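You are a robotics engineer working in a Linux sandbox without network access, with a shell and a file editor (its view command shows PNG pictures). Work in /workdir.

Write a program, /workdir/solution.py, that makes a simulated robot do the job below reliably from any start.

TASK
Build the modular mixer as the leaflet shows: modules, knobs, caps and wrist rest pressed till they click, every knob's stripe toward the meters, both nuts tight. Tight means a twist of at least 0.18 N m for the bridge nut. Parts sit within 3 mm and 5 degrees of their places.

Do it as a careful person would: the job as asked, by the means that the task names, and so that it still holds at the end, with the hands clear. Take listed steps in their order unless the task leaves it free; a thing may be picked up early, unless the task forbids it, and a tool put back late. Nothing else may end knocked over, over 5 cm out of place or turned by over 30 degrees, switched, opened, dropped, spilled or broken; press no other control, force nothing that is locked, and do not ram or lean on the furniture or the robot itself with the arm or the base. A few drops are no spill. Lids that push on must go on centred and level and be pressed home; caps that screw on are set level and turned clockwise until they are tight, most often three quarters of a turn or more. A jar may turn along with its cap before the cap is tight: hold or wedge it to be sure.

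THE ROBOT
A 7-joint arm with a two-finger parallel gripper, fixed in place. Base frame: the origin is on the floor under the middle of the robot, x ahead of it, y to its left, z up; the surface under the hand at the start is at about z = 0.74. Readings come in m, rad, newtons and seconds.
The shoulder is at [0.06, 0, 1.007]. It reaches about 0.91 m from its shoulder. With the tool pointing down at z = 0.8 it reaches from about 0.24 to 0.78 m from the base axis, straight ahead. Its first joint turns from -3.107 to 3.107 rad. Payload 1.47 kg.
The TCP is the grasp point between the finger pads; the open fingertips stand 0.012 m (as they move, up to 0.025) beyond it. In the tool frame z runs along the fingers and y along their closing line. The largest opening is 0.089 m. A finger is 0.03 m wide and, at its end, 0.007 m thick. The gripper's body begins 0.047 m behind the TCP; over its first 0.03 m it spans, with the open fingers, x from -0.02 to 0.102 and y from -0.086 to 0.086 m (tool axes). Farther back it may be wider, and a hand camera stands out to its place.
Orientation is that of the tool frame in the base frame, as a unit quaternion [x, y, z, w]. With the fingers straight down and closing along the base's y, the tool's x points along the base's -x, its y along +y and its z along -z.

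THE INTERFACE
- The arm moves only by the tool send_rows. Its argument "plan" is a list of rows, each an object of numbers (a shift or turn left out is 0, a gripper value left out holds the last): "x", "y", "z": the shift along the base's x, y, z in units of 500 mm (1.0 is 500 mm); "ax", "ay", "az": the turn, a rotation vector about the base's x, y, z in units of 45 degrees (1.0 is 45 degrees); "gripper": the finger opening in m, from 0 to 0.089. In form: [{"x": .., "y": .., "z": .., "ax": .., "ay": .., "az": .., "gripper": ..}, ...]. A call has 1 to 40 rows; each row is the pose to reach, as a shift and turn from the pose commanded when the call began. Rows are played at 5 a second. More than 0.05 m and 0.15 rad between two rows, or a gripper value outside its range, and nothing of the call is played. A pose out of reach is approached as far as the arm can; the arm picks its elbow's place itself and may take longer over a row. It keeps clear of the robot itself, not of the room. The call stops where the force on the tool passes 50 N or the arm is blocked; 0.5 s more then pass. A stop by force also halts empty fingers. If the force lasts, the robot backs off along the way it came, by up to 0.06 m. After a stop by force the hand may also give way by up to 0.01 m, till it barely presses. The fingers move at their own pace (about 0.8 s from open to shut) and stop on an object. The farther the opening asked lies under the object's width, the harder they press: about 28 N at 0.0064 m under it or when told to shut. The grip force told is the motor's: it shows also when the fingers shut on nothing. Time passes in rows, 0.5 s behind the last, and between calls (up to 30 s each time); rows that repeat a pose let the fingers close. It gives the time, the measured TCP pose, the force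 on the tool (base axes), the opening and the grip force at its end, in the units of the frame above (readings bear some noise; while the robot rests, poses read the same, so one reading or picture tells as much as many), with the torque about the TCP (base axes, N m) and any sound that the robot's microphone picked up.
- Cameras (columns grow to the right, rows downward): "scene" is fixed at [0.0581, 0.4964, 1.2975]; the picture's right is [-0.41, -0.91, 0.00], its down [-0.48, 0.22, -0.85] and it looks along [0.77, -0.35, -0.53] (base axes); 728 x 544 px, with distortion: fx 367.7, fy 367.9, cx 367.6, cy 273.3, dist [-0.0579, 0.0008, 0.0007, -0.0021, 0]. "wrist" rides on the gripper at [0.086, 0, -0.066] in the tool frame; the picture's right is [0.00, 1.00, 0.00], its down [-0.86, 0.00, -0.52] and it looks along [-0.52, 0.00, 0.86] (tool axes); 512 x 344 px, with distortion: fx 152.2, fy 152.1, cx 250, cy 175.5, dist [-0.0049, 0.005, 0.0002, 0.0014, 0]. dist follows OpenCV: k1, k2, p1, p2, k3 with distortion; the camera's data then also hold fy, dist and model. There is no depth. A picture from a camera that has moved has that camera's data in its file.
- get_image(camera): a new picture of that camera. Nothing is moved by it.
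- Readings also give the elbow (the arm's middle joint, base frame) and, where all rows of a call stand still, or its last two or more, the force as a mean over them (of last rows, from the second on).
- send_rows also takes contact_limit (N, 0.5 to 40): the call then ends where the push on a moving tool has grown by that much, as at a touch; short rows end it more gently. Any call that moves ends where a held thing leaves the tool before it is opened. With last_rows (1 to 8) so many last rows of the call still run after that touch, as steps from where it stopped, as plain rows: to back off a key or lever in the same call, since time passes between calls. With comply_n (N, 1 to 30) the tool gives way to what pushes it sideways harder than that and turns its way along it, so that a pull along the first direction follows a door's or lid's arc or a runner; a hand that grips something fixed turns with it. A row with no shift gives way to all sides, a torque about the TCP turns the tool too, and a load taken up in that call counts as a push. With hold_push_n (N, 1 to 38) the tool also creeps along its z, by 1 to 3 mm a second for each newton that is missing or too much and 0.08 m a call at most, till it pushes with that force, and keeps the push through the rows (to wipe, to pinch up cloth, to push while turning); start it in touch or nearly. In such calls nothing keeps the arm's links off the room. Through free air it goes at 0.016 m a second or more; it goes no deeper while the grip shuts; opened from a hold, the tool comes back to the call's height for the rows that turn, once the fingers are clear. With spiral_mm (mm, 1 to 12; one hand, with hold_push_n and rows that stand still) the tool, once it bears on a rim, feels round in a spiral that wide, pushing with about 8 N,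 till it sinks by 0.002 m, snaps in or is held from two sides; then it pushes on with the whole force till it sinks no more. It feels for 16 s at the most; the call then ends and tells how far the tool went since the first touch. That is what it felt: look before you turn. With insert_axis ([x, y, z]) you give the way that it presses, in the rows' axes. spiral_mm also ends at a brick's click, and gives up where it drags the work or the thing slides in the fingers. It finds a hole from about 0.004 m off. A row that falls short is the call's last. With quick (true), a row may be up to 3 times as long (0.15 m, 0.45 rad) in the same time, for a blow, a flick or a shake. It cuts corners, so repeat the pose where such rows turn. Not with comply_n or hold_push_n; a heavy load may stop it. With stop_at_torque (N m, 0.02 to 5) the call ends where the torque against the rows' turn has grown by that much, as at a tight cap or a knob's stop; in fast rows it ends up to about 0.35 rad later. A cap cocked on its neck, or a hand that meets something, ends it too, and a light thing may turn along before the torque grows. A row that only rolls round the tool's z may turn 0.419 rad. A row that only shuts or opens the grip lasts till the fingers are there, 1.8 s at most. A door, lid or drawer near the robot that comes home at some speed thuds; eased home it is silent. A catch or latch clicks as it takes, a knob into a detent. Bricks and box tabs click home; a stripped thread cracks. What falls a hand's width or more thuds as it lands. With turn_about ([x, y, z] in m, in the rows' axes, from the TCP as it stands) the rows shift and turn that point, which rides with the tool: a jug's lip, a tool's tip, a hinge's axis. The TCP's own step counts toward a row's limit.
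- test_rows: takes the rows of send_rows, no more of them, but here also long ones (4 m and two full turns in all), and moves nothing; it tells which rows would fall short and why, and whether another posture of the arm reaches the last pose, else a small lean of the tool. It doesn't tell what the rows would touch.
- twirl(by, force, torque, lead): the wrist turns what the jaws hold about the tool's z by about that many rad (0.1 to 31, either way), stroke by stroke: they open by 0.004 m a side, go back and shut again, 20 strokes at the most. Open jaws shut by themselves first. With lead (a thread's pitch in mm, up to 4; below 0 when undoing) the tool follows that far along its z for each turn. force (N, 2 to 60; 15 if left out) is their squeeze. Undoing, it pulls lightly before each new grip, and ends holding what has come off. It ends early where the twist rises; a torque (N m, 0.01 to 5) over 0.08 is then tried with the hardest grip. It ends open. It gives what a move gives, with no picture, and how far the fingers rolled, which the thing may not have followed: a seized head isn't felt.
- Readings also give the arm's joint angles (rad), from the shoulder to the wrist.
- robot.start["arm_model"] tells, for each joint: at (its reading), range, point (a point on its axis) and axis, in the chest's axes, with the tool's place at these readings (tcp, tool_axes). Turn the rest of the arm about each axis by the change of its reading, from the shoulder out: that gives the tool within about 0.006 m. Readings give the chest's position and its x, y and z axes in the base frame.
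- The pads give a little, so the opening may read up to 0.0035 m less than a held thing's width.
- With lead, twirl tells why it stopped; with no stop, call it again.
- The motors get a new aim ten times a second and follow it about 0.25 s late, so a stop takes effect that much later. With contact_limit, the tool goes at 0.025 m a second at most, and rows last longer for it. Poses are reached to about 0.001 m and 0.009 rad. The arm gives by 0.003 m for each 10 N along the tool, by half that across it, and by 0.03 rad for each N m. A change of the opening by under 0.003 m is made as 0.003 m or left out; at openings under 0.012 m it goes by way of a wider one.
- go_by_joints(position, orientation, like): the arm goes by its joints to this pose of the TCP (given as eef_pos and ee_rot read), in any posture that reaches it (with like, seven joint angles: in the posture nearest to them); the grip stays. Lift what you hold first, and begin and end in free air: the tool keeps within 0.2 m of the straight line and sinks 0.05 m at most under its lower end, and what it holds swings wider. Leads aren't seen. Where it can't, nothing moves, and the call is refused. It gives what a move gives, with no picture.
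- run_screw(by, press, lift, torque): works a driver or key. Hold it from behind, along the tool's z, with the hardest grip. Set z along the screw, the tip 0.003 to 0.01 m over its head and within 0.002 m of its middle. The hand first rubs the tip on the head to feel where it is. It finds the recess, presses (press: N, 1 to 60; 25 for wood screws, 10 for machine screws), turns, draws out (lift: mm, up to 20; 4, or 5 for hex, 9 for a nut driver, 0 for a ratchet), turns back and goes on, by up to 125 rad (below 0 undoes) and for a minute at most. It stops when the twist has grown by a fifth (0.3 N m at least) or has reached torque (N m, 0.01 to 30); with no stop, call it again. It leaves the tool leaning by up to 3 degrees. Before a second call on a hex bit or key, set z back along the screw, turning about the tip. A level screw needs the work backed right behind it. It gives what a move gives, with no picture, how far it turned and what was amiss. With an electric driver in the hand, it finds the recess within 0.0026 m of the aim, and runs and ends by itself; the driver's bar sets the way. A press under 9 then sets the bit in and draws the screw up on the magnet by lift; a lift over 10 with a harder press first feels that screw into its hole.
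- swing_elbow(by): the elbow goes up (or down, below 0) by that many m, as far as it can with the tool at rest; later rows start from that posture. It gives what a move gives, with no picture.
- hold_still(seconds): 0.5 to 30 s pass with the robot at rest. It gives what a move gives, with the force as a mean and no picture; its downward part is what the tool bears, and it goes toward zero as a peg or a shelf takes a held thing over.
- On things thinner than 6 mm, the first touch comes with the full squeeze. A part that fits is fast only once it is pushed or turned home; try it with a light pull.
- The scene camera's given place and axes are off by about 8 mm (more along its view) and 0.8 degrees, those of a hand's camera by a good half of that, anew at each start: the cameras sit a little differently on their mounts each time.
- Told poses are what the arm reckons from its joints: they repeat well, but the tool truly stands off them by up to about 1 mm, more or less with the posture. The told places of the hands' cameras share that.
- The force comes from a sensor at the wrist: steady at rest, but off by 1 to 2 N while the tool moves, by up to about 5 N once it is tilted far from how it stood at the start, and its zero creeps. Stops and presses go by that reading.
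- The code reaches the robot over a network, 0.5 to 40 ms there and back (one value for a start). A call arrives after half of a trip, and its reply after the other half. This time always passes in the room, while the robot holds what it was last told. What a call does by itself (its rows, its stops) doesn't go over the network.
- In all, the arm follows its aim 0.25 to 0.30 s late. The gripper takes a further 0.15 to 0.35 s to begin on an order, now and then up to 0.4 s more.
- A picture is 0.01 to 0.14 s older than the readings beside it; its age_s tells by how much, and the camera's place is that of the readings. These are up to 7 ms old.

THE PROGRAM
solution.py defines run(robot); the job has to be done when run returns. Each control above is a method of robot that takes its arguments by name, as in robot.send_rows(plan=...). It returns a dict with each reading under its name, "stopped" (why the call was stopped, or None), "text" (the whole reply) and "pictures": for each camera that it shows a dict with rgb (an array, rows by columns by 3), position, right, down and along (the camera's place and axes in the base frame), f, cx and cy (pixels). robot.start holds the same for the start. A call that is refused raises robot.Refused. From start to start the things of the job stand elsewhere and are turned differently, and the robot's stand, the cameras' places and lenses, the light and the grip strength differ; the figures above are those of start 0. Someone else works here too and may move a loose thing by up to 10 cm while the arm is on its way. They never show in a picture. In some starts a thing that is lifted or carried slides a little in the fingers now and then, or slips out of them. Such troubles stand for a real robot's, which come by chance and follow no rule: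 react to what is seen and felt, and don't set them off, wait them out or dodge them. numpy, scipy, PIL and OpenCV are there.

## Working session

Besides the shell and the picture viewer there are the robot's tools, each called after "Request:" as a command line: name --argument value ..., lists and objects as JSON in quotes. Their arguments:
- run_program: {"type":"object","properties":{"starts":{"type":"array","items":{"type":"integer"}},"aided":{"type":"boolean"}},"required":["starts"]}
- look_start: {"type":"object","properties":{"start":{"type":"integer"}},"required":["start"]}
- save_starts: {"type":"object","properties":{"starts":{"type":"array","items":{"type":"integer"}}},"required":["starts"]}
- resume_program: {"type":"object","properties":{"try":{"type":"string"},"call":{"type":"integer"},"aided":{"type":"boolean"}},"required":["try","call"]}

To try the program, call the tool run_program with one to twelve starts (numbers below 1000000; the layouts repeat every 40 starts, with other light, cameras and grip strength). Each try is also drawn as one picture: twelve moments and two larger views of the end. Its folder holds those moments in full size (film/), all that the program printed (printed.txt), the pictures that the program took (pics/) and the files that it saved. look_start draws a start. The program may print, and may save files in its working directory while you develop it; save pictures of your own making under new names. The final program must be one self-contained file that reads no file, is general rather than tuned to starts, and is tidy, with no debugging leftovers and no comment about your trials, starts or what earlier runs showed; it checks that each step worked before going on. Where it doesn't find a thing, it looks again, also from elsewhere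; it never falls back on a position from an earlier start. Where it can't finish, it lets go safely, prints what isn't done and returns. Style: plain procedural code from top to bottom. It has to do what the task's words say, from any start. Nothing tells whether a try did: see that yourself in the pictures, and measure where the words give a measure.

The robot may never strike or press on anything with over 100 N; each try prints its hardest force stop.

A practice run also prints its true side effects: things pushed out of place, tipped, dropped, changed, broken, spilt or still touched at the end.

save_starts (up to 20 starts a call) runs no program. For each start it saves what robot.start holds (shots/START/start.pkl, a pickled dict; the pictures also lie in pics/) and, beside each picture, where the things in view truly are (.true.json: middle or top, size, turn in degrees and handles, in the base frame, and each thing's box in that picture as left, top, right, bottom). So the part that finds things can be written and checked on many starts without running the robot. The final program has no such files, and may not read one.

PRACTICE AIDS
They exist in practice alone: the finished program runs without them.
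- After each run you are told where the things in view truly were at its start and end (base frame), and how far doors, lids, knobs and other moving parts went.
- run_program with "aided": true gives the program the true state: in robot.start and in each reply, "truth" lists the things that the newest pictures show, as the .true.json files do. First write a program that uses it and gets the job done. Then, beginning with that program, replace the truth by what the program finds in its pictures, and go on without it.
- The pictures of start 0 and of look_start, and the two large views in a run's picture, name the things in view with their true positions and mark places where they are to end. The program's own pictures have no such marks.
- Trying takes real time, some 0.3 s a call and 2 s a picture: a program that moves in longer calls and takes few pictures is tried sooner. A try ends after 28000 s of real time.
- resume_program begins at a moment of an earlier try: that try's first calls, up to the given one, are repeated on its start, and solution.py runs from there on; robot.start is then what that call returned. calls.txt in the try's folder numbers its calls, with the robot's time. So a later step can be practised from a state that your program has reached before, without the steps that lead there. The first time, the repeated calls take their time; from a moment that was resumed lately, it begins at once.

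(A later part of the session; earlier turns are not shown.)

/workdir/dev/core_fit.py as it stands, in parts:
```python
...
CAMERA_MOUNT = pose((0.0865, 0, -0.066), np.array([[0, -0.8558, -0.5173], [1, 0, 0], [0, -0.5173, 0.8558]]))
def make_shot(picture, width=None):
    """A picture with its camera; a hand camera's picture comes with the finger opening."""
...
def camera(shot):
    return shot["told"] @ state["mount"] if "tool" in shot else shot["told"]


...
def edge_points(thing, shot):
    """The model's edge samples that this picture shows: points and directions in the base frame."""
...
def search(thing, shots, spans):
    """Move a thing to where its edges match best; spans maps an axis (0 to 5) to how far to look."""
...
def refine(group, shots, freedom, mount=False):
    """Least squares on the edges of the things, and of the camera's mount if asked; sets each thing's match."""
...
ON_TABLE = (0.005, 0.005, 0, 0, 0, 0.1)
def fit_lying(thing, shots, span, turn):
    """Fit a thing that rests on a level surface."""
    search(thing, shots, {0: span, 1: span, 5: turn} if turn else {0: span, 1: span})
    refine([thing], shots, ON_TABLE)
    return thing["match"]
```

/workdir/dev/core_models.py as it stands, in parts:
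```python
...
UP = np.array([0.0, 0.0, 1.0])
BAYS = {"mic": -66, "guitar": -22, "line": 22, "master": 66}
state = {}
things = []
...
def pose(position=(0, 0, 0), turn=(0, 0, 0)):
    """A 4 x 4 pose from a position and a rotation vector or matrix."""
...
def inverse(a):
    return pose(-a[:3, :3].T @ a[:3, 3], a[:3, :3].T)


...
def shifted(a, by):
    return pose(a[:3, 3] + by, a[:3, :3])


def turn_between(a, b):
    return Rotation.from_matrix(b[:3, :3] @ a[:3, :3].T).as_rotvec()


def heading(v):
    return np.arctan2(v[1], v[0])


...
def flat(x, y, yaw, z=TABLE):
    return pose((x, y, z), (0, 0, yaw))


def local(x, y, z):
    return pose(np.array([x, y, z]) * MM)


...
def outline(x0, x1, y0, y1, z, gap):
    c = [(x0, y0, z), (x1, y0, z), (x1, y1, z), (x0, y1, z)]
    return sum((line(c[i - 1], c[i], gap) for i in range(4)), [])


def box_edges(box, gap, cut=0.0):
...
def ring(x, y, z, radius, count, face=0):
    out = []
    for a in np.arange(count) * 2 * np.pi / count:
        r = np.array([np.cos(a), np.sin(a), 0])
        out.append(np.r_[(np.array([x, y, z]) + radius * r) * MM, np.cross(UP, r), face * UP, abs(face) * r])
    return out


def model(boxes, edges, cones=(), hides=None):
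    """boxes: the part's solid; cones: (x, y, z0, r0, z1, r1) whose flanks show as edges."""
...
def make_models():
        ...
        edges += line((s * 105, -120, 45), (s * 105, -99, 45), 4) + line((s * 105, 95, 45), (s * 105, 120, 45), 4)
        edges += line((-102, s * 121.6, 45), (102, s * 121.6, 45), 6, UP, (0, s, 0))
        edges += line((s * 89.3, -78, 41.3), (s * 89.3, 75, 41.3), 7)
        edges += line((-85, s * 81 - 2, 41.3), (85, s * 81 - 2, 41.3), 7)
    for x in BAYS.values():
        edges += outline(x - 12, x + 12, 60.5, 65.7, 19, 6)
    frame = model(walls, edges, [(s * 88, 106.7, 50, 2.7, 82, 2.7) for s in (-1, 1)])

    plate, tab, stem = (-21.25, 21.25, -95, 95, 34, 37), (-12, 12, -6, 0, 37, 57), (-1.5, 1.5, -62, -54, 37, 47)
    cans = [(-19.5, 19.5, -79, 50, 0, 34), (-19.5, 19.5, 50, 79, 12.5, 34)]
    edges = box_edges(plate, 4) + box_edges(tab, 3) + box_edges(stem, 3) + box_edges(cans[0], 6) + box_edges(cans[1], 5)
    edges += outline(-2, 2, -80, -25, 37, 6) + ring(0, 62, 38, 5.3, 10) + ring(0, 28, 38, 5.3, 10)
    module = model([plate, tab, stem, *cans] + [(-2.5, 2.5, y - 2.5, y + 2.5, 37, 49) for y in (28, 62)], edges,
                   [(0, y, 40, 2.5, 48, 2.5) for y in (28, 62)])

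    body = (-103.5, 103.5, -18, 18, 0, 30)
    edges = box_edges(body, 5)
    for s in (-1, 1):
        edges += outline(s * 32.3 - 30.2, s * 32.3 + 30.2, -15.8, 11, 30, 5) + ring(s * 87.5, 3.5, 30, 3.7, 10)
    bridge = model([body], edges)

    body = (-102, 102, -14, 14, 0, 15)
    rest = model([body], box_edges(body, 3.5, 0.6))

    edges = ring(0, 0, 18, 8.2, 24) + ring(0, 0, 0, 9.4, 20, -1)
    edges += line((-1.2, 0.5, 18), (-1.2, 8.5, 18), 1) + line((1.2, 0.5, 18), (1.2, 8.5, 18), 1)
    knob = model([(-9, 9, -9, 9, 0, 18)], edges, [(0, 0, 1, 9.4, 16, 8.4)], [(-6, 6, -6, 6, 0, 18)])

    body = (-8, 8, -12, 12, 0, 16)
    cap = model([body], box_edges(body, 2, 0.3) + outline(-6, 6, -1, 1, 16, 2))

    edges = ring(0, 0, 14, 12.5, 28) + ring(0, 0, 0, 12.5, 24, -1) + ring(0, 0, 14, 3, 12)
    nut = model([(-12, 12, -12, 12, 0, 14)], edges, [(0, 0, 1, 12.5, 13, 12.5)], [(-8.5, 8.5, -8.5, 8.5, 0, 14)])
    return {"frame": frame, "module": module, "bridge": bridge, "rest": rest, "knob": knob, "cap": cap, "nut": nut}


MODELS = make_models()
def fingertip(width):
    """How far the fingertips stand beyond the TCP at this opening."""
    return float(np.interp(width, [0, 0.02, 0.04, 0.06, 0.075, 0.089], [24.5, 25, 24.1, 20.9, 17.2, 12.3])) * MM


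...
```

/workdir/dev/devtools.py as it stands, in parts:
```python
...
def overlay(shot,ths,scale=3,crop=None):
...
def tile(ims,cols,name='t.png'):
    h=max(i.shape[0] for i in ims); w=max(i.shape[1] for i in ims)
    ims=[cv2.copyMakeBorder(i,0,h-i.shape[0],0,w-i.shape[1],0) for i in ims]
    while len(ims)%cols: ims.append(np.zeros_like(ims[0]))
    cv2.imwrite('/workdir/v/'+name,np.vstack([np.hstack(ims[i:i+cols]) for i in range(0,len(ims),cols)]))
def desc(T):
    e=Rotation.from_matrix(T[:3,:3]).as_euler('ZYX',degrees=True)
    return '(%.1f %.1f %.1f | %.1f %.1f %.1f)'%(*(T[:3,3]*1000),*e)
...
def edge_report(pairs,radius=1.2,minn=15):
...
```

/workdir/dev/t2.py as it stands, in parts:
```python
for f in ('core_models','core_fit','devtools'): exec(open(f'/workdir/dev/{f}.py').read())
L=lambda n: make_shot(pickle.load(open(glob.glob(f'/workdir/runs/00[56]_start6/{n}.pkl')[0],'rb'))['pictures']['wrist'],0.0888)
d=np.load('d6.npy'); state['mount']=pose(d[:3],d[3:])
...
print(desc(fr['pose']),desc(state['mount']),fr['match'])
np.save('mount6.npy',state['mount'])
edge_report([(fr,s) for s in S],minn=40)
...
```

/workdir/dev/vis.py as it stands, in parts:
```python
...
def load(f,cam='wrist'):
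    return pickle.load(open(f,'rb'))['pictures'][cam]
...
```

View /workdir/v/t.png

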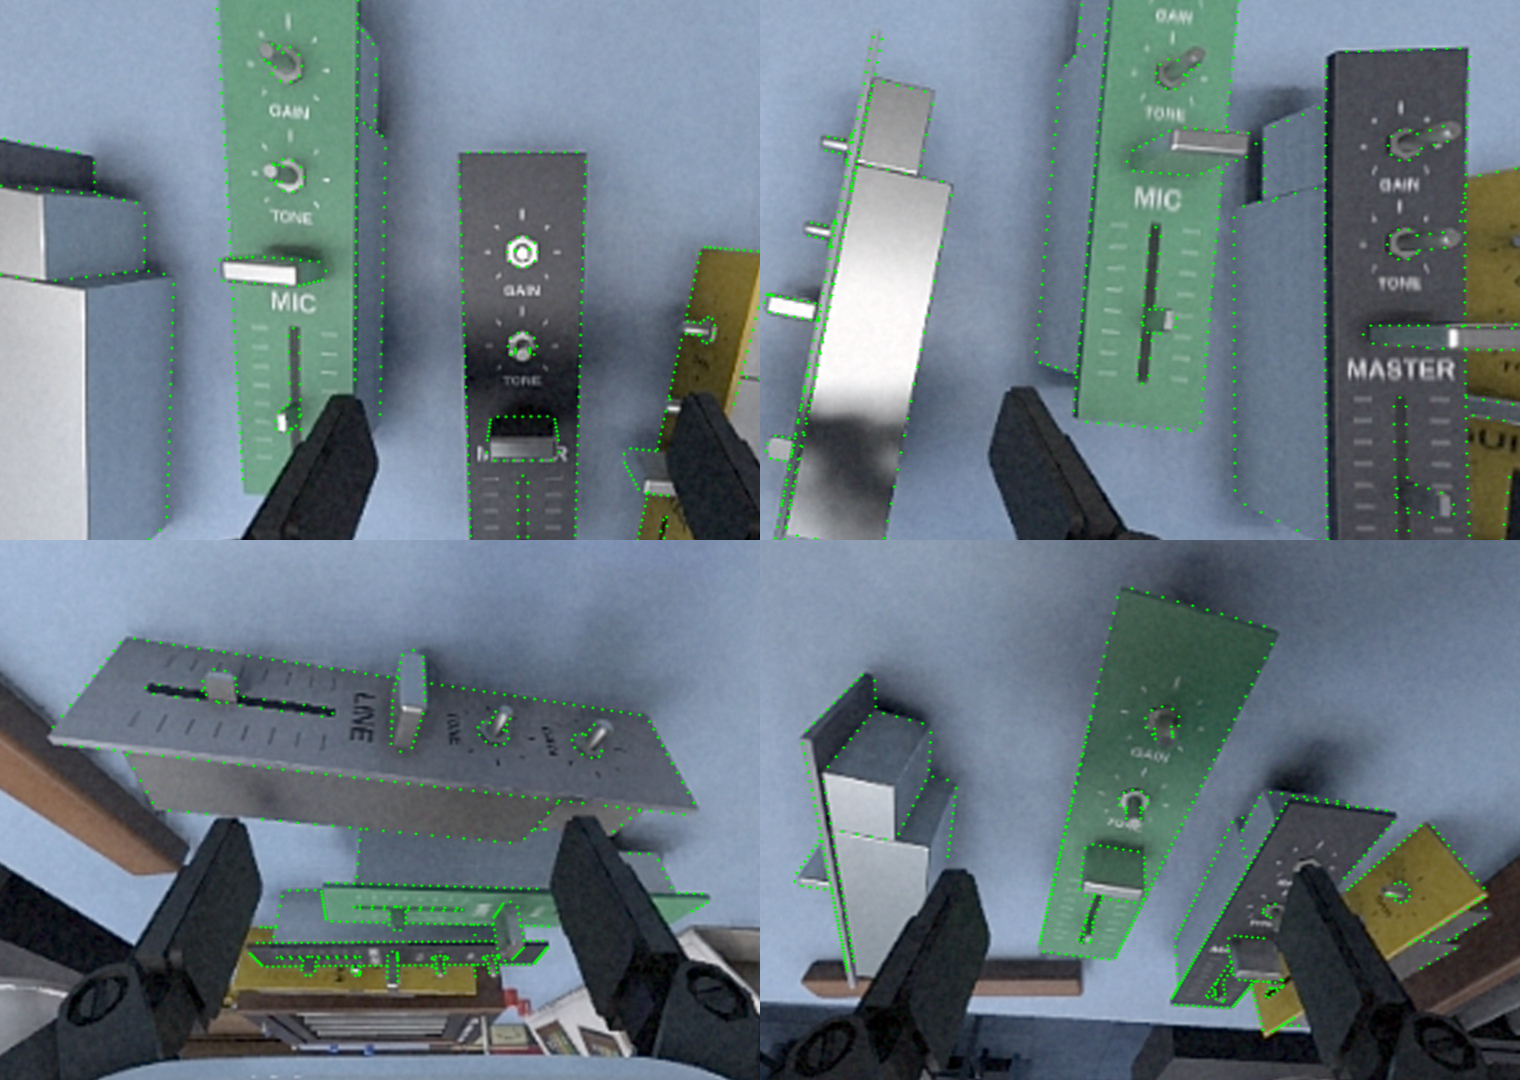

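```bash
cd /workdir/dev; python3 - <<'EOF'
s=open('core_models.py').read()
s=s.replace("41.3","41").replace("89.3","89.5").replace("44.3","44.1")
s=s.replace("(-21.25, 21.25, -95, 95, 34, 37), (-12, 12, -6, 0, 37, 57)","(-21.4, 21.4, -94.6, 94.6, 34.2, 37), (-11.8, 11.8, -6, 0, 37, 56.5)")
s=s.replace("[(-19.5, 19.5, -79, 50, 0, 34), (-19.5, 19.5, 50, 79, 12.5, 34)]","[(-19.9, 19.9, -79.3, 50, 0.2, 34), (-19.9, 19.9, 50, 79.3, 12.6, 34)]")
s=s.replace("outline(-2, 2, -80","outline(-1.8, 1.8, -80")
open('core_models.py','w').write(s)
EOF
cat > t3.py <<'EOF'
for f in ('core_models','core_fit','devtools'): exec(open(f'/workdir/dev/{f}.py').read())
A={f.split('/')[-1][:-4]:make_shot(pickle.load(open(f,'rb'))['pictures']['wrist'],0.0888) for f in glob.glob('/workdir/runs/00[56]_start6/*.pkl')}
del A['closed']
state['mount']=np.load('mount6.npy'); r=np.radians
fr={'kind':'frame','pose':flat(0.4778,-0.0002,np.radians(-90))}; things.append(fr)
O=[('bridge',0.653,-0.315,-177),('rest',0.3555,0.4415,-80.3),('knob',0.479,-0.229,91),('knob',0.42,-0.221,-121),('knob',0.67,-0.097,-10),('knob',0.641,-0.035,-89),
('cap',0.625,-0.23,-44),('cap',0.334,-0.189,-47),('cap',0.309,0.096,-168),('cap',0.316,-0.07,63),('nut',0.306,0.0,0),('nut',0.567,-0.158,0)]
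O=[{'kind':k,'pose':flat(x,y,r(a))} for k,x,y,a in O]; things+=O
pairs=[];ims=[]
for t in O:
    S=sorted(A.values(),key=lambda s:np.linalg.norm(camera(s)[:3,3]-t['pose'][:3,3]))
    S=[s for s in S if len(edge_points(t,s)[0])>25 and np.linalg.norm(camera(s)[:3,3]-t['pose'][:3,3])<0.26][:7]
    fit_lying(t,S,0.008 if t['kind'] in('nut','rest') else 0.002,0.05); print(t['kind'],desc(t['pose']),'%.2f'%t['match'],len(S))
    pairs+=[(t,s) for s in S]
    if t['kind'] not in('bridge','rest'): ims+=[overlay(s,[t],5,(250,220)) for s in S[:3]]
for k in 'bridge rest knob cap nut'.split():
    print(k); edge_report([p for p in pairs if p[0]['kind']==k],minn=22)
tile(ims,6)
EOF
python3 t3.py
```

```text
bridge (653.2 -315.0 740.0 | -176.6 -0.0 -0.0) 0.71 3
rest (356.1 442.1 740.0 | -80.3 0.0 -0.0) 0.48 5
knob (479.4 -229.7 740.0 | 89.5 0.0 -0.0) 0.67 6
knob (420.9 -221.1 740.0 | -124.5 0.0 -0.0) 0.58 5
knob (670.5 -96.8 740.0 | -10.1 0.0 0.0) 0.83 3
knob (640.8 -35.3 740.0 | -88.0 0.0 -0.0) 0.86 4
cap (625.6 -230.5 740.0 | -42.8 0.0 -0.0) 0.71 4
cap (334.9 -189.3 740.0 | -46.5 0.0 0.0) 0.57 4
cap (309.5 94.8 740.0 | -169.0 0.0 0.0) 0.78 2
cap (316.8 -69.9 740.0 | 62.9 0.0 0.0) 0.65 5
nut (304.8 -0.7 740.0 | 0.0 0.0 -0.0) 0.56 4
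nut (570.4 -165.4 740.0 | -0.0 -0.0 -0.0) 0.54 3
bridge
yz -15.8 30.0 n 67 w 0.99 off [ 0.64 -0.35] mad 0.67 -> 0.05
yz -18.0 0.0 n 41 w 0.93 off [0.32 0.11] mad 0.54 -> 0.38
yz -18.0 30.0 n 76 w 0.98 off [ 0.06 -0.9 ] mad 0.44 -> 0.10
yz 11.0 30.0 n 72 w 0.99 off [-0.34 -0.37] mad 0.33 -> 0.06
yz 18.0 0.0 n 82 w 0.87 off [-0.43 -0.5 ] mad 0.28 -> 0.09
yz 18.0 30.0 n 41 w 0.98 off [-0.71 -0.54] mad 1.06 -> 0.07
rest
yz -13.4 0.6 n 57 w 0.98 off [0.07 0.02] mad 0.07 -> 0.05
yz -13.4 14.4 n 150 w 0.98 off [0.3  1.33] mad 1.07 -> 0.08
yz 13.4 0.6 n 178 w 0.83 off [-1.98 -2.67] mad 1.22 -> 0.37
yz 13.4 14.4 n 57 w 0.84 off [0.31 0.14] mad 0.37 -> 0.05
knob
cone 0 0 hi n 73 w 0.96 off [0.1  0.02 0.32] mad 0.54 -> 0.27
cone 0 0 lo n 73 w 0.96 off [ 0.16 -0.02  0.16] mad 0.33 -> 0.27
ring r,z 8.2 18.0 n 390 w 0.93 off [-0.13 -0.71] mad 0.44 -> 0.39
ring r,z 9.4 0.0 n 158 w 0.96 off [ 0.22 -0.66] mad 0.48 -> 0.26
xz -1.2 18.0 n 134 w 0.98 off [ 0.02 -0.42] mad 0.35 -> 0.23
xz 1.2 18.0 n 130 w 0.98 off [ 0.13 -0.38] mad 0.18 -> 0.16
cap
xy -7.7 -11.7 n 24 w 0.84 off [0.18 0.08] mad 0.19 -> 0.08
xy -7.7 11.7 n 42 w 0.83 off [-0.28 -0.24] mad 0.31 -> 0.31
xy 7.7 -11.7 n 46 w 0.82 off [-1.05  0.51] mad 1.21 -> 0.39
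xy 7.7 11.7 n 30 w 0.95 off [-0.64 -0.03] mad 0.34 -> 0.14
xz -7.7 0.3 n 30 w 0.75 off [ 0.33 -0.86] mad 0.84 -> 0.50
xz -7.7 15.7 n 101 w 0.89 off [ 0.05 -0.78] mad 0.35 -> 0.15
xz 7.7 0.3 n 109 w 0.79 off [-0.41 -0.54] mad 0.41 -> 0.29
xz 7.7 15.7 n 40 w 0.91 off [-0.05 -0.63] mad 0.66 -> 0.38
yz -1.0 16.0 n 85 w 0.98 off [ 0.01 -0.37] mad 0.31 -> 0.24
yz -11.7 0.3 n 43 w 0.87 off [ 0.43 -0.48] mad 0.25 -> 0.22
yz -11.7 15.7 n 42 w 0.88 off [ 0.3  -0.52] mad 0.47 -> 0.17
yz 1.0 16.0 n 85 w 0.98 off [-0.09 -0.22] mad 0.20 -> 0.20
yz 11.7 0.3 n 36 w 0.72 off [0.04 0.26] mad 0.62 -> 0.62
yz 11.7 15.7 n 52 w 0.90 off [-0.16 -0.73] mad 0.65 -> 0.15
nut
cone 0 0 hi n 24 w 0.97 off [-0.29 -0.07 -0.11] mad 0.49 -> 0.30
cone 0 0 lo n 24 w 0.94 off [-0.36  0.02 -0.45] mad 0.75 -> 0.29
ring r,z 12.5 0.0 n 76 w 0.80 off [-0.76  0.3 ] mad 1.19 -> 0.93
ring r,z 12.5 14.0 n 184 w 0.93 off [-0.01  0.72] mad 0.50 -> 0.54
ring r,z 3.0 14.0 n 81 w 0.95 off [-0.08  0.68] mad 0.78 -> 0.64
```

View /workdir/v/t.png

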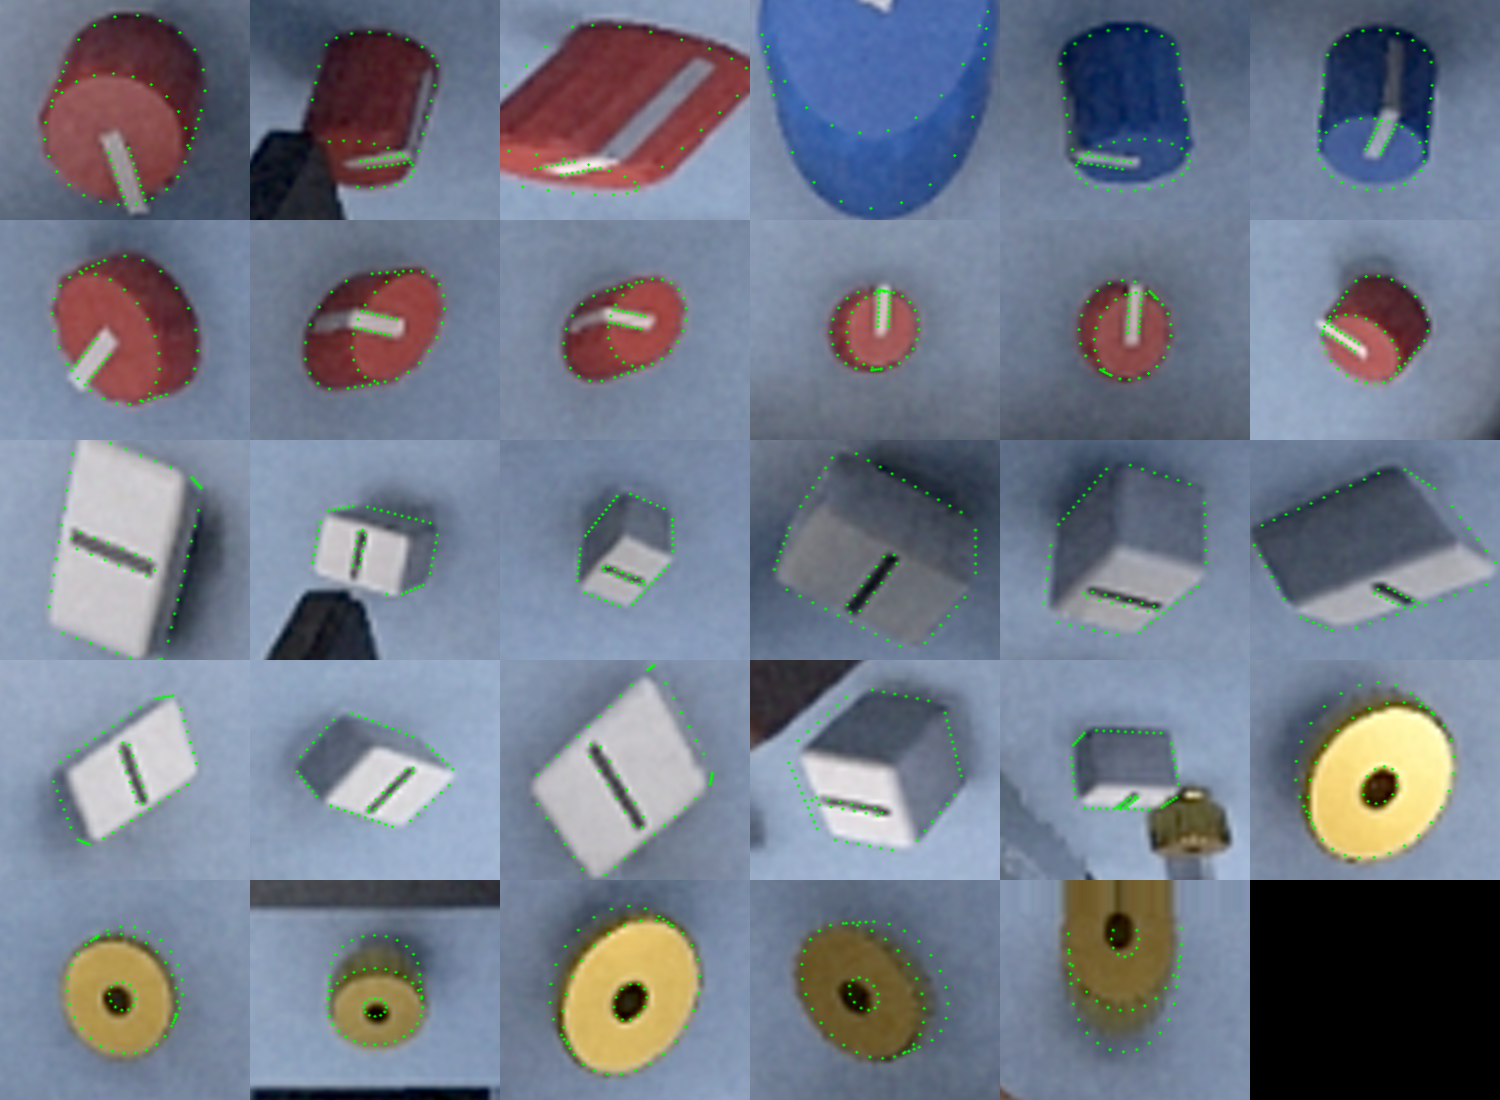

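```bash
cd /workdir/dev; python3 - <<'EOF'
s=open('core_models.py').read()
s=s.replace("body = (-102, 102, -14, 14, 0, 15)","body = (-102, 102, -14, 14, 0, 16)")
s=s.replace("body = (-103.5, 103.5, -18, 18, 0, 30)","body = (-103.5, 103.5, -17.7, 17.7, 0, 30)").replace("-15.8, 11, 30","-15.3, 10.8, 30")
s=s.replace("ring(0, 0, 14, 12.5, 28) + ring(0, 0, 0, 12.5, 24, -1) + ring(0, 0, 14, 3, 12)","ring(0, 0, 16, 12, 28) + ring(0, 0, 16, 3, 12)")
s=s.replace("model([(-12, 12, -12, 12, 0, 14)], edges, [(0, 0, 1, 12.5, 13, 12.5)], [(-8.5, 8.5, -8.5, 8.5, 0, 14)])","model([(-12, 12, -12, 12, 0, 16)], edges, [(0, 0, 5, 12, 15, 12)], [(-8.5, 8.5, -8.5, 8.5, 0, 16)])")
s=s.replace("cap = model([body], box_edges(body, 2, 0.3)","cap = model([body], box_edges(body, 2, 0.45)")
s=s.replace("[(0, 0, 1, 9.4, 16, 8.4)]","[(0, 0, 1, 9.5, 16, 8.7)]").replace("ring(0, 0, 18, 8.2, 24) + ring(0, 0, 0, 9.4, 20, -1)","ring(0, 0, 17.8, 8.1, 24) + ring(0, 0, 0, 9.5, 20, -1)")
open('core_models.py','w').write(s)
EOF
cat > exp_move.py <<'EOF'

def note(*a):
    with open('log.txt','a') as f: print(*a,file=f)
SKIP=('time_s','eef_pos','ee_rot','wrist_force','ft_torque','width','finger_force','joint angles','elbow','chest position','chest axes',"joints allow a turn about the tool's z of",'truth')
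def brief(r):
    extra=[l[:230] for l in r['text'].split('\n') if l.split(':')[0] not in SKIP]
    return f"t{r['time_s']} p{r['eef_pos']} F{r['wrist_force']} T{r['ft_torque']} w{r['width']} g{r['finger_force']} {extra or ''}"
def call(name,**kw):
    r=getattr(state['robot'],name)(**kw); state['n']+=1
    state['reply']=r; state['width']=r['width']
    state['seen']=pose(r['eef_pos'],Rotation.from_quat(r['ee_rot']).as_matrix())
    note(state['n'],name,{k:v for k,v in kw.items() if k!='plan'} or '',brief(r))
    return r
def begin(robot,n=0):
    r=robot.start
    state.update(robot=robot,n=n,reply=r,width=r['width'],seen=pose(r['eef_pos'],Rotation.from_quat(r['ee_rot']).as_matrix()))
    state['tool']=state['seen']
def play(poses,grip=None,**kw):
    rows=[]
    for p in poses:
        row=dict(zip(('x','y','z','ax','ay','az'),map(float,np.r_[(p[:3,3]-state['tool'][:3,3])/0.5,turn_between(state['tool'],p)/(np.pi/4)])))
        if grip is not None: row['gripper']=float(grip)
        rows.append(row)
    r=call('send_rows',plan=rows,**kw)
    state['tool']=state['seen'] if r['stopped'] or 'out of reach' in r['text'] or 'hold_push_n' in kw else poses[-1]
    return r
def move(b,grip=None,step=0.04,astep=0.13,hold=1,**kw):
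    a=state['tool']; d=b[:3,3]-a[:3,3]; w=turn_between(a,b)
    n=max(1,int(np.ceil(max(np.linalg.norm(d)/step,np.linalg.norm(w)/astep))))
    P=[pose(a[:3,3]+d*i/n,pose(turn=w*i/n)[:3,:3]@a[:3,:3]) for i in list(range(1,n+1))+[n]*hold]
    for k in range(0,len(P),40):
        r=play(P[k:k+40],grip,**kw)
        if r['stopped']: break
    return r
def down(p,yaw,pitch=0.0):
    return pose(p,(0,0,yaw))@pose(turn=(np.pi,0,0))@pose(turn=(0,pitch,0))
def goto(b,hi=0.9,grip=None):
    a=state['tool']; hi=max(hi,b[2,3])
    if a[2,3]<hi-0.003: move(shifted(a,UP*(hi-a[2,3])),hold=0)
    y0,y1=heading(a[:3,0]),heading(b[:3,0])
    if abs(y0-y1)>2.9: move(down([*(a[:2,3]+b[:2,3])/2,hi],(y0+y1)/2),hold=0)
    r=move(shifted(b,UP*(hi-b[2,3])),grip,hold=int(hi==b[2,3]))
    if hi>b[2,3]: r=move(b,grip)
    return r
def grip(w,n=3):
    return play([state['tool']]*n,w)
def look(name):
    r=state['robot'].get_image(camera='wrist'); state['n']+=1
    s=make_shot(r['pictures']['wrist'],state['width'])
    pickle.dump({'pictures':r['pictures'],'width':state['width']},open(name+'.pkl','wb'))
    note(state['n'],'look',name,'cam-cmd',desc(inverse(state['tool'])@s['tool']),'seen-cmd',desc(inverse(state['tool'])@state['seen']))
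    return s
def over(target,yaw,dist=0.13,pitch=0.0,off=0.0):
    T=down([0,0,0],yaw,pitch); C=T@CAMERA_MOUNT@pose(turn=(off,0,0))
    return shifted(T,np.array(target)-C[:3,2]*dist-C[:3,3])
def save(name,s,ths):
    cv2.imwrite(name+'_o.png',overlay(s,ths,3))
def setup6():
    r=np.radians
    state['mount']=pose((-0.0001,-0.0008,-0.0053),(0.002,0.0055,0.0035))
    def lying(x,y,yaw,sg):
        R=flat(0,0,r(yaw))[:3,:3]@pose(turn=(0,sg*r(87.7),0))[:3,:3]
        return pose(np.array([x,y,0.7607])-R@MODELS['module']['middle'],R)
    W={}
    for n,k,x,y,a in [('frame','frame',0.4778,-0.0002,-90),('mic','module',0.565,0.341,-95),('master','module',0.5055,0.26,-90),('bridge','bridge',0.653,-0.315,-176.6),('rest','rest',0.356,0.442,-80.3),
      ('k0','knob',0.479,-0.229,91),('k1','knob',0.42,-0.221,-121),('k2','knob',0.67,-0.097,-10),('k3','knob',0.641,-0.035,-89),('k4','knob',0.451,-0.356,-68),('k5','knob',0.359,-0.486,-151),('k6','knob',0.29,-0.245,137),('k7','knob',0.429,-0.542,90),
      ('c0','cap',0.625,-0.23,-44),('c1','cap',0.334,-0.189,-47),('c2','cap',0.309,0.096,-168),('c3','cap',0.316,-0.07,63),('n0','nut',0.305,-0.001,0),('n1','nut',0.57,-0.165,0)]:
        W[n]={'kind':k,'pose':flat(x,y,r(a)),'name':n}
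    W['guitar']={'kind':'module','pose':lying(0.472,0.183,-98,-1),'name':'guitar'}; W['line']={'kind':'module','pose':lying(0.511,0.452,-101,-1),'name':'line'}
    things[:]=W.values(); return W
EOF
cat > e1.py <<'EOF'
def pick(t,G,w,opening,tag):
    # G: tool pose in the part's frame with its origin at the shut fingertips
    T=t['pose']@G@pose((0,0,-fingertip(w)))
    goto(shifted(T,-T[:3,2]*0.05),grip=0.07)
    s=look(tag+'a'); fit_lying(t,[s],0.003,0.03); note('fit',t['name'],desc(t['pose']),t['match']); save(tag+'a',s,[t])
    T=t['pose']@G@pose((0,0,-fingertip(w)))
    move(shifted(T,-T[:3,2]*0.03),opening,hold=3)
    move(T,step=0.01,hold=1)
    grip(0.0,4)
    t['grip']=inverse(T)@t['pose']
    move(shifted(T,UP*0.06),step=0.015,hold=2)
    inhand(t,tag+'b')
def inhand(t,tag):
    s=look(tag); g0=t['grip'].copy()
    search(t,[s],{0:0.002,1:0.002,4:0.04}); refine([t],[s],(0.002,0.002,0.0005,0.02,0.03,0.03 if t['kind']!='knob' else 0.2))
    note('inhand',desc(t['grip']@inverse(g0)),t['match']); save(tag,s,[t]); return s
def steps(n,d,lim=35):
    for i in range(n):
        r=move(shifted(state['tool'],-UP*d),step=0.001,hold=2)
        if r['wrist_force'][2]>lim or 'click' in r['text']: break
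def run(robot):
    begin(robot); W=setup6(); fr=W['frame']
    move(down([0.45,0.2,1.0],2.3)); move(down([0.45,0.1,1.0],0))
    for name in ('mic','master'):
        t=W[name]
        pick(t,down([0,-0.003,0.040],0 if name=='mic' else np.pi),0.006,0.022,name)
        seat=lambda: fr['pose']@local(BAYS[name],-2,7.5)
        goto(shifted(seat(),UP*0.05)@inverse(t['grip']),0.92)
        s=inhand(t,name+'c'); refine([fr],[s],ON_TABLE); note('frame',desc(fr['pose']),fr['match']); save(name+'c',s,[t,fr])
        state['tool']=s['tool']
        move(shifted(seat(),UP*0.04)@inverse(t['grip']),step=0.01)
        move(shifted(seat(),UP*0.008)@inverse(t['grip']),step=0.002,contact_limit=5)
        note('seat z',(seat()@inverse(t['grip']))[2,3])
        steps(14,0.0015)
        look(name+'d')
        grip(0.022); del t['grip']; t['pose']=seat()
        move(shifted(state['tool'],UP*0.05),0.06); s=look(name+'e'); refine([t],[s],(0.002,0.002,0.002,0.02,0.02,0.02)); note('seated',desc(inverse(fr['pose'])@t['pose']),t['match'])
EOF
cat > mk.sh <<'EOF'
cd /workdir/dev; cat core_models.py core_fit.py devtools.py exp_move.py "$@" > ../solution.py
EOF
sh mk.sh e1.py
```

```text
(no output)
```

Request:
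run_program --starts '[6]'

```text
start 6: the program ran to its end; ended at 95 s after 68 calls; force stops 0; side effects: none; picture: runs/007_start6/film.png
truly, at the start (base frame, m): mixer frame middle [0.478, 0.0, 0.783], turned -90.0 degrees; meter bridge middle [0.653, -0.315, 0.755], turned -177.0 degrees; microphone module middle [0.565, 0.341, 0.768], turned -95.0 degrees; guitar module middle [0.472, 0.183, 0.761], turned -98.0 degrees; line module middle [0.511, 0.452, 0.761], turned -101.0 degrees; master module middle [0.505, 0.26, 0.768], turned -90.0 degrees; push-on knob middle [0.479, -0.229, 0.749], turned 91.0 degrees; push-on knob middle [0.451, -0.356, 0.749], turned -68.0 degrees; push-on knob middle [0.67, -0.097, 0.749], turned -10.0 degrees; push-on knob middle [0.641, -0.035, 0.749], turned -89.0 degrees; push-on knob middle [0.359, -0.486, 0.749], turned -151.0 degrees; push-on knob middle [0.29, -0.245, 0.749], turned 137.0 degrees; push-on knob middle [0.429, -0.542, 0.749], turned 90.0 degrees; push-on knob middle [0.42, -0.221, 0.749], turned -121.0 degrees; fader cap middle [0.625, -0.23, 0.748], turned -44.0 degrees; fader cap middle [0.334, -0.189, 0.748], turned -47.0 degrees
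truly, at the end (base frame, m): mixer frame middle [0.478, 0.0, 0.783], turned -90.0 degrees; meter bridge middle [0.653, -0.315, 0.755], turned -177.0 degrees; microphone module middle [0.475, 0.066, 0.778], turned -90.0 degrees; guitar module middle [0.472, 0.183, 0.761], turned -98.0 degrees; line module middle [0.511, 0.452, 0.761], turned -101.0 degrees; master module middle [0.508, 0.256, 0.768], turned -91.0 degrees; push-on knob middle [0.479, -0.229, 0.749], turned 91.0 degrees; push-on knob middle [0.451, -0.356, 0.749], turned -68.0 degrees; push-on knob middle [0.67, -0.097, 0.749], turned -10.0 degrees; push-on knob middle [0.641, -0.035, 0.749], turned -89.0 degrees; push-on knob middle [0.359, -0.486, 0.749], turned -151.0 degrees; push-on knob middle [0.29, -0.245, 0.749], turned 137.0 degrees; push-on knob middle [0.429, -0.542, 0.749], turned 90.0 degrees; push-on knob middle [0.42, -0.221, 0.749], turned -121.0 degrees; fader cap middle [0.625, -0.23, 0.748], turned -44.0 degrees; fader cap middle [0.334, -0.189, 0.748], turned -47.0 degrees
```

```bash
cd /workdir/runs/007_start6; cut -c1-260 log.txt | sed 's/send_rows//'
```

```text
1   t2.2 p[0.4499, 0.2001, 0.9999] F[0.1, -0.1, -0.2] T[0.01, 0.01, 0.0] w0.0888 g0.0 
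2   t6.5 p[0.4501, 0.1001, 1.0004] F[0.1, 0.2, -0.1] T[-0.04, 0.04, 0.0] w0.0888 g0.0 
3   t9.8 p[0.5619, 0.3412, 0.8998] F[0.0, -0.1, -0.1] T[0.01, 0.0, 0.01] w0.0701 g0.1 
4   t10.9 p[0.5616, 0.3412, 0.8543] F[0.0, 0.0, -0.2] T[0.0, 0.0, 0.0] w0.0701 g0.1 
5 look mica cam-cmd (-0.1 -0.3 1.0 | 0.1 0.1 -0.2) seen-cmd (0.1 0.4 0.4 | 0.1 0.1 -0.2)
fit mic (565.5 341.0 740.0 | -94.6 -0.0 0.0) 0.6612703128586629
6   t12.4 p[0.5621, 0.3415, 0.8345] F[0.0, 0.1, 0.0] T[-0.01, 0.0, 0.0] w0.0223 g0.0 ['mean force: [0.19, 0.12, -0.34]']
7   t13.9 p[0.5622, 0.3414, 0.8049] F[0.1, 0.0, 0.0] T[0.0, 0.03, 0.01] w0.0223 g0.1 
8   t15.7 p[0.5623, 0.3415, 0.805] F[0.1, 0.1, 0.1] T[0.0, 0.03, -0.04] w0.0079 g28.2 ['mean force: [0.07, 0.08, 0.0]']
9   t17.4 p[0.562, 0.3418, 0.8649] F[0.1, -0.2, -2.5] T[0.03, 0.01, -0.01] w0.0079 g28.1 ['mean force: [-0.02, -0.16, -2.39]']
10 look micb cam-cmd (-0.4 -0.4 0.5 | -0.0 0.1 0.2) seen-cmd (-0.5 0.5 -0.3 | -0.0 -0.0 0.2)
inhand (0.4 0.1 0.1 | -0.0 -0.4 0.0) 0.8339814387834041
11   t18.5 p[0.5617, 0.3413, 0.9192] F[-0.2, 0.2, -2.6] T[-0.04, -0.01, 0.0] w0.0079 g27.8 
12   t20.8 p[0.472, 0.0665, 0.9202] F[0.1, 0.1, -2.3] T[-0.01, 0.02, -0.01] w0.0079 g27.9 
13   t21.9 p[0.4725, 0.0666, 0.8627] F[0.2, -0.1, -2.5] T[0.02, 0.04, -0.01] w0.0079 g27.9 
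14 look micc cam-cmd (-0.3 -0.5 0.1 | 0.2 0.1 -0.0) seen-cmd (-0.4 0.4 -0.4 | 0.3 0.0 0.0)
inhand (0.1 0.0 0.0 | -0.0 -0.1 -0.0) 0.7836169218281648
frame (478.0 0.3 740.0 | -90.0 0.0 0.0) 0.8649991288421433
15   t23.1 p[0.4721, 0.0664, 0.8522] F[0.0, 0.0, -2.4] T[0.01, 0.0, 0.01] w0.0079 g28.2 
16  {'contact_limit': 5} t26.3 p[0.4718, 0.0666, 0.831] F[0.7, 0.1, -3.1] T[0.01, -0.07, -0.01] w0.0079 g28.0 ["stopped in row 14: the force on the tool changed by as much as was asked; the commanded pose now lies on the row's line, as far along as th
seat z 0.8122711484542535
17   t27.7 p[0.4718, 0.0666, 0.8311] F[-0.3, -0.1, -0.3] T[0.0, -0.01, 0.0] w0.0079 g28.4 ['mean force: [-0.48, -0.08, -0.49]']
18   t29.0 p[0.4719, 0.0667, 0.8308] F[-2.0, -0.3, 3.9] T[-0.03, 0.03, -0.02] w0.0079 g28.3 ['mean force: [-2.05, -0.28, 3.9]']
19   t30.3 p[0.4717, 0.0666, 0.8302] F[-3.0, -0.4, 5.5] T[-0.03, 0.01, -0.01] w0.0079 g28.0 ['mean force: [-2.97, -0.4, 5.5]']
20   t31.7 p[0.4717, 0.0667, 0.8298] F[-4.0, -0.5, 7.6] T[-0.06, 0.02, 0.0] w0.0079 g28.1 ['mean force: [-4.03, -0.56, 7.55]']
21   t33.0 p[0.472, 0.0667, 0.8266] F[-2.3, -0.5, 4.5] T[0.0, 0.03, -0.01] w0.0079 g28.2 ['mean force: [-2.13, -0.38, 4.44]']
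22   t34.4 p[0.472, 0.0666, 0.8254] F[-2.5, -0.4, 4.5] T[0.0, 0.05, -0.01] w0.0079 g27.6 ['mean force: [-2.45, -0.49, 4.48]']
23   t35.7 p[0.4718, 0.0666, 0.8241] F[-2.6, -0.6, 4.8] T[0.0, 0.08, 0.0] w0.0079 g28.2 ['mean force: [-2.62, -0.53, 4.84]']
24   t37.0 p[0.4719, 0.0666, 0.8235] F[-3.6, -0.8, 6.5] T[0.0, 0.1, -0.01] w0.0079 g27.6 ['mean force: [-3.56, -0.77, 6.44]']
25   t38.4 p[0.472, 0.0668, 0.8224] F[-4.5, -0.9, 8.5] T[-0.03, 0.11, -0.01] w0.0079 g28.2 ['mean force: [-4.54, -0.89, 8.48]']
26   t39.7 p[0.4721, 0.0666, 0.8221] F[-5.1, -1.0, 9.7] T[-0.03, 0.12, 0.0] w0.0079 g28.3 ['mean force: [-5.09, -0.99, 9.65]']
27   t41.1 p[0.4718, 0.0667, 0.819] F[-4.1, -0.8, 7.6] T[-0.02, 0.07, 0.01] w0.0079 g27.8 ['mean force: [-4.25, -0.78, 7.82]']
28   t42.4 p[0.4721, 0.0666, 0.8173] F[-4.2, -0.8, 7.7] T[-0.01, 0.04, 0.0] w0.0079 g27.8 ['mean force: [-4.28, -0.78, 7.74]']
29   t43.8 p[0.4719, 0.0665, 0.8164] F[-4.3, -0.8, 7.6] T[-0.01, 0.04, 0.01] w0.0079 g27.9 ['mean force: [-4.36, -0.77, 7.75]']
30   t45.1 p[0.4718, 0.0665, 0.8142] F[-4.2, -0.8, 7.7] T[-0.02, 0.06, -0.01] w0.0079 g27.3 ['mean force: [-4.27, -0.77, 7.68]']
31 look micd cam-cmd (-0.0 -1.1 -3.8 | -0.1 0.1 -0.1) seen-cmd (0.1 -0.0 -4.2 | -0.0 -0.0 -0.2)
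32   t47.1 p[0.4718, 0.0665, 0.8142] F[0.1, -0.1, 0.0] T[0.01, 0.02, -0.01] w0.0216 g0.1 ['mean force: [0.0, -0.07, -0.22]']
33   t48.2 p[0.472, 0.0668, 0.8608] F[0.0, -0.1, 0.1] T[0.02, -0.01, 0.0] w0.0595 g0.0 
34 look mice cam-cmd (-0.1 -1.0 -0.1 | -0.1 0.1 -0.1) seen-cmd (-0.2 -0.2 -0.8 | 0.0 0.0 0.0)
seated (-65.0 -2.1 9.1 | 0.0 -2.3 0.4) 0.8341857724474906
35   t49.0 p[0.4717, 0.0668, 0.9011] F[-0.2, -0.1, 0.2] T[0.02, -0.02, 0.0] w0.0595 g0.1 
36   t52.2 p[0.4876, 0.1636, 0.9002] F[0.1, -0.2, 0.0] T[0.03, 0.02, -0.01] w0.0595 g0.0 
37   t55.3 p[0.5029, 0.2603, 0.9005] F[0.2, -0.1, 0.3] T[0.02, 0.04, 0.0] w0.0696 g0.1 
38   t56.5 p[0.5026, 0.2601, 0.8554] F[0.2, -0.2, 0.2] T[0.03, 0.04, -0.01] w0.0696 g0.0 
39 look mastera cam-cmd (0.0 1.1 -0.3 | -0.0 -0.3 -0.1) seen-cmd (0.1 0.1 -0.8 | 0.0 -0.2 -0.1)
fit master (505.6 259.7 740.0 | -89.9 0.0 -0.0) 0.7805624161922988
40   t58.4 p[0.5028, 0.2601, 0.8352] F[0.3, -0.3, 0.0] T[0.05, 0.05, 0.01] w0.0216 g0.0 ['mean force: [0.27, -0.19, -0.06]']
41   t60.0 p[0.5034, 0.2596, 0.8055] F[0.1, 0.1, 0.1] T[-0.01, 0.03, 0.01] w0.0216 g0.0 
42   t61.9 p[0.5033, 0.2596, 0.8055] F[-0.3, 0.1, 0.2] T[-0.01, 0.06, 0.01] w0.0079 g27.7 ['mean force: [-0.18, 0.09, 0.22]']
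43   t63.3 p[0.5032, 0.2598, 0.8655] F[0.2, -0.3, 0.0] T[0.04, 0.03, 0.01] w0.0 g22.4 ['stopped in row 6: the held thing left the tool; the commanded pose is now the measured one']
44 look masterb cam-cmd (0.1 0.5 0.4 | -0.0 -0.0 0.1) seen-cmd (0.0 0.0 0.0 | 0.0 0.0 0.0)
inhand (3.1 -1.7 0.2 | -0.2 -1.1 -0.8) 0.23321049936577942
45   t64.4 p[0.5027, 0.2593, 0.9197] F[0.2, -0.2, -0.2] T[0.04, 0.04, 0.0] w0.0 g23.0 
46   t66.8 p[0.4745, -0.0684, 0.92] F[0.0, 0.0, 0.0] T[0.0, 0.01, 0.0] w0.0 g23.0 
47   t67.9 p[0.4747, -0.0686, 0.8623] F[0.1, 0.0, 0.1] T[0.03, 0.03, 0.01] w0.0 g22.8 
48 look masterc cam-cmd (-0.1 0.8 0.3 | -0.1 -0.1 0.1) seen-cmd (0.1 -0.1 -0.1 | 0.0 -0.1 0.1)
inhand (-1.8 -0.2 -0.2 | -0.4 -0.1 -0.5) 0.25859082028827207
frame (477.9 -0.6 740.0 | -90.0 -0.0 0.0) 0.86052762329171
49   t69.0 p[0.4734, -0.0677, 0.8522] F[0.0, -0.1, 0.1] T[0.03, 0.0, -0.01] w0.0 g23.0 
50  {'contact_limit': 5} t73.2 p[0.474, -0.068, 0.8203] F[0.1, -0.2, 0.1] T[0.04, 0.01, 0.0] w0.0 g23.1 
seat z 0.8121049390518977
51   t74.5 p[0.474, -0.0678, 0.8194] F[0.2, -0.2, 0.0] T[0.03, 0.03, 0.0] w0.0 g22.7 ['mean force: [0.12, -0.18, 0.05]']
52   t75.8 p[0.4741, -0.0679, 0.8175] F[0.0, 0.0, 0.3] T[0.02, 0.0, -0.01] w0.0 g23.3 ['mean force: [-0.02, -0.11, 0.24]']
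53   t77.2 p[0.4739, -0.0678, 0.8165] F[-0.1, 0.0, 0.0] T[0.01, -0.02, -0.01] w0.0 g22.5 ['mean force: [-0.11, -0.09, 0.11]']
54   t78.5 p[0.474, -0.0679, 0.8144] F[0.0, -0.2, 0.2] T[0.05, 0.0, 0.0] w0.0 g22.8 ['mean force: [-0.01, -0.25, 0.19]']
55   t79.9 p[0.4743, -0.0682, 0.8134] F[0.1, -0.2, 0.2] T[0.03, 0.01, 0.0] w0.0 g22.7 ['mean force: [0.06, -0.15, 0.21]']
56   t81.2 p[0.4733, -0.0672, 0.8113] F[-0.1, -0.3, 0.1] T[0.05, -0.01, 0.0] w0.0 g22.8 ['mean force: [0.0, -0.26, 0.05]']
57   t82.6 p[0.4735, -0.0675, 0.8103] F[0.1, -0.1, 0.3] T[0.03, 0.02, -0.01] w0.0 g22.7 ['mean force: [0.07, -0.12, 0.19]']
58   t83.9 p[0.4736, -0.0674, 0.8083] F[-0.2, -0.3, 0.0] T[0.07, -0.03, 0.0] w0.0 g22.8 ['mean force: [-0.08, -0.36, 0.09]']
59   t85.2 p[0.4737, -0.0674, 0.8071] F[0.0, -0.4, 0.1] T[0.06, 0.0, -0.01] w0.0 g22.6 ['mean force: [-0.03, -0.33, 0.12]']
60   t86.6 p[0.4735, -0.0675, 0.8052] F[0.0, -0.3, 0.0] T[0.05, 0.0, -0.01] w0.0 g22.7 ['mean force: [0.01, -0.18, 0.0]']
61   t87.9 p[0.4736, -0.0674, 0.804] F[0.0, -0.2, 0.1] T[0.04, 0.0, -0.02] w0.0 g22.2 ['mean force: [-0.01, -0.23, 0.12]']
62   t89.3 p[0.4739, -0.0676, 0.8022] F[-0.1, -0.3, 0.1] T[0.06, 0.0, -0.01] w0.0 g22.4 ['mean force: [-0.08, -0.29, 0.08]']
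63   t90.6 p[0.4741, -0.0675, 0.8012] F[0.0, -0.2, -0.1] T[0.05, 0.0, -0.01] w0.0 g23.1 ['mean force: [-0.02, -0.26, -0.08]']
64   t92.0 p[0.4737, -0.0676, 0.799] F[0.1, 0.0, -0.1] T[0.01, 0.02, 0.0] w0.0 g22.4 ['mean force: [0.09, -0.12, -0.08]']
65 look masterd cam-cmd (0.4 -0.1 0.5 | -0.1 0.2 -0.0) seen-cmd (0.3 -1.1 0.1 | 0.0 0.2 0.0)
66   t93.7 p[0.4737, -0.0676, 0.799] F[0.0, -0.1, -0.1] T[0.02, 0.01, 0.0] w0.0221 g0.1 ['mean force: [0.01, -0.1, -0.09]']
67   t94.9 p[0.4736, -0.0677, 0.8493] F[-0.1, -0.1, -0.2] T[0.01, 0.0, 0.0] w0.06 g0.0 
68 look mastere cam-cmd (0.1 -0.4 -0.3 | -0.1 0.1 -0.0) seen-cmd (0.2 -1.2 -0.2 | 0.0 0.2 -0.1)
seated (64.0 -1.6 8.2 | 0.4 0.6 0.4) 0.40539781451856705
```

```bash
cd /workdir/dev; python3 - <<'EOF'
s=open('e1.py').read()
i=s.index('def run(')
open('e_common.py','w').write(s[:i].replace('''    t['grip']=inverse(T)@t['pose']
    move(shifted(T,UP*0.06),step=0.015,hold=2)
''','''    t['grip']=inverse(state['tool'])@t['pose']
    r=move(shifted(T,UP*0.05),step=0.015,hold=2)
    if r['stopped']:
        del t['grip']; note('SLIP'); grip(0.07,5); s=look(tag+'s'); fit_lying(t,[s],0.012,0.15); save(tag+'s',s,[t])
        return pick(t,G,w,opening,tag)
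''').replace("    T=t['pose']@G@pose((0,0,-fingertip(w)))\n    move(","    state['tool']=s['tool']\n    T=t['pose']@G@pose((0,0,-fingertip(w)))\n    move("))
EOF
cat > e2.py <<'EOF'
def run(robot):
    begin(robot,30); W=setup6(); fr=W['frame']
    steps(10,0.0015)
    steps(2,0.001)
    t=W['mic']; grip(0.022); t['pose']=fr['pose']@local(BAYS['mic'],-2,7.5)
    move(shifted(state['tool'],UP*0.05),0.06); s=look('mice'); refine([t],[s],(0.002,0.002,0.002,0.02,0.02,0.02)); note('seated',desc(inverse(fr['pose'])@t['pose']),t['match'])
    for name in ('master',):
        t=W[name]
        pick(t,down([0,-0.003,0.040],0),0.006,0.022,name)
        seat=lambda: fr['pose']@local(BAYS[name],-3,7.5)
        goto(shifted(seat(),UP*0.05)@inverse(t['grip']),0.9)
        s=inhand(t,name+'c'); refine([fr],[s],ON_TABLE); note('frame',desc(fr['pose']),fr['match']); save(name+'c',s,[t,fr])
        state['tool']=s['tool']
        move(shifted(seat(),UP*0.04)@inverse(t['grip']),step=0.01)
        move(shifted(seat(),UP*0.002)@inverse(t['grip']),step=0.002,contact_limit=5)
        note('seat z',(seat()@inverse(t['grip']))[2,3])
        inhand(t,name+'d')
        for f in (4,8,16,25):
            r=play([state['tool']]*10,hold_push_n=f)
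            if 'click' in r['text']: break
        inhand(t,name+'e')
        grip(0.022); del t['grip']; t['pose']=seat()
        move(shifted(state['tool'],UP*0.05),0.06); s=look(name+'f'); refine([t],[s],(0.002,0.002,0.002,0.02,0.02,0.02)); note('seated',desc(inverse(fr['pose'])@t['pose']),t['match'])
EOF
sh mk.sh e_common.py e2.py
```

```text
(no output)
```

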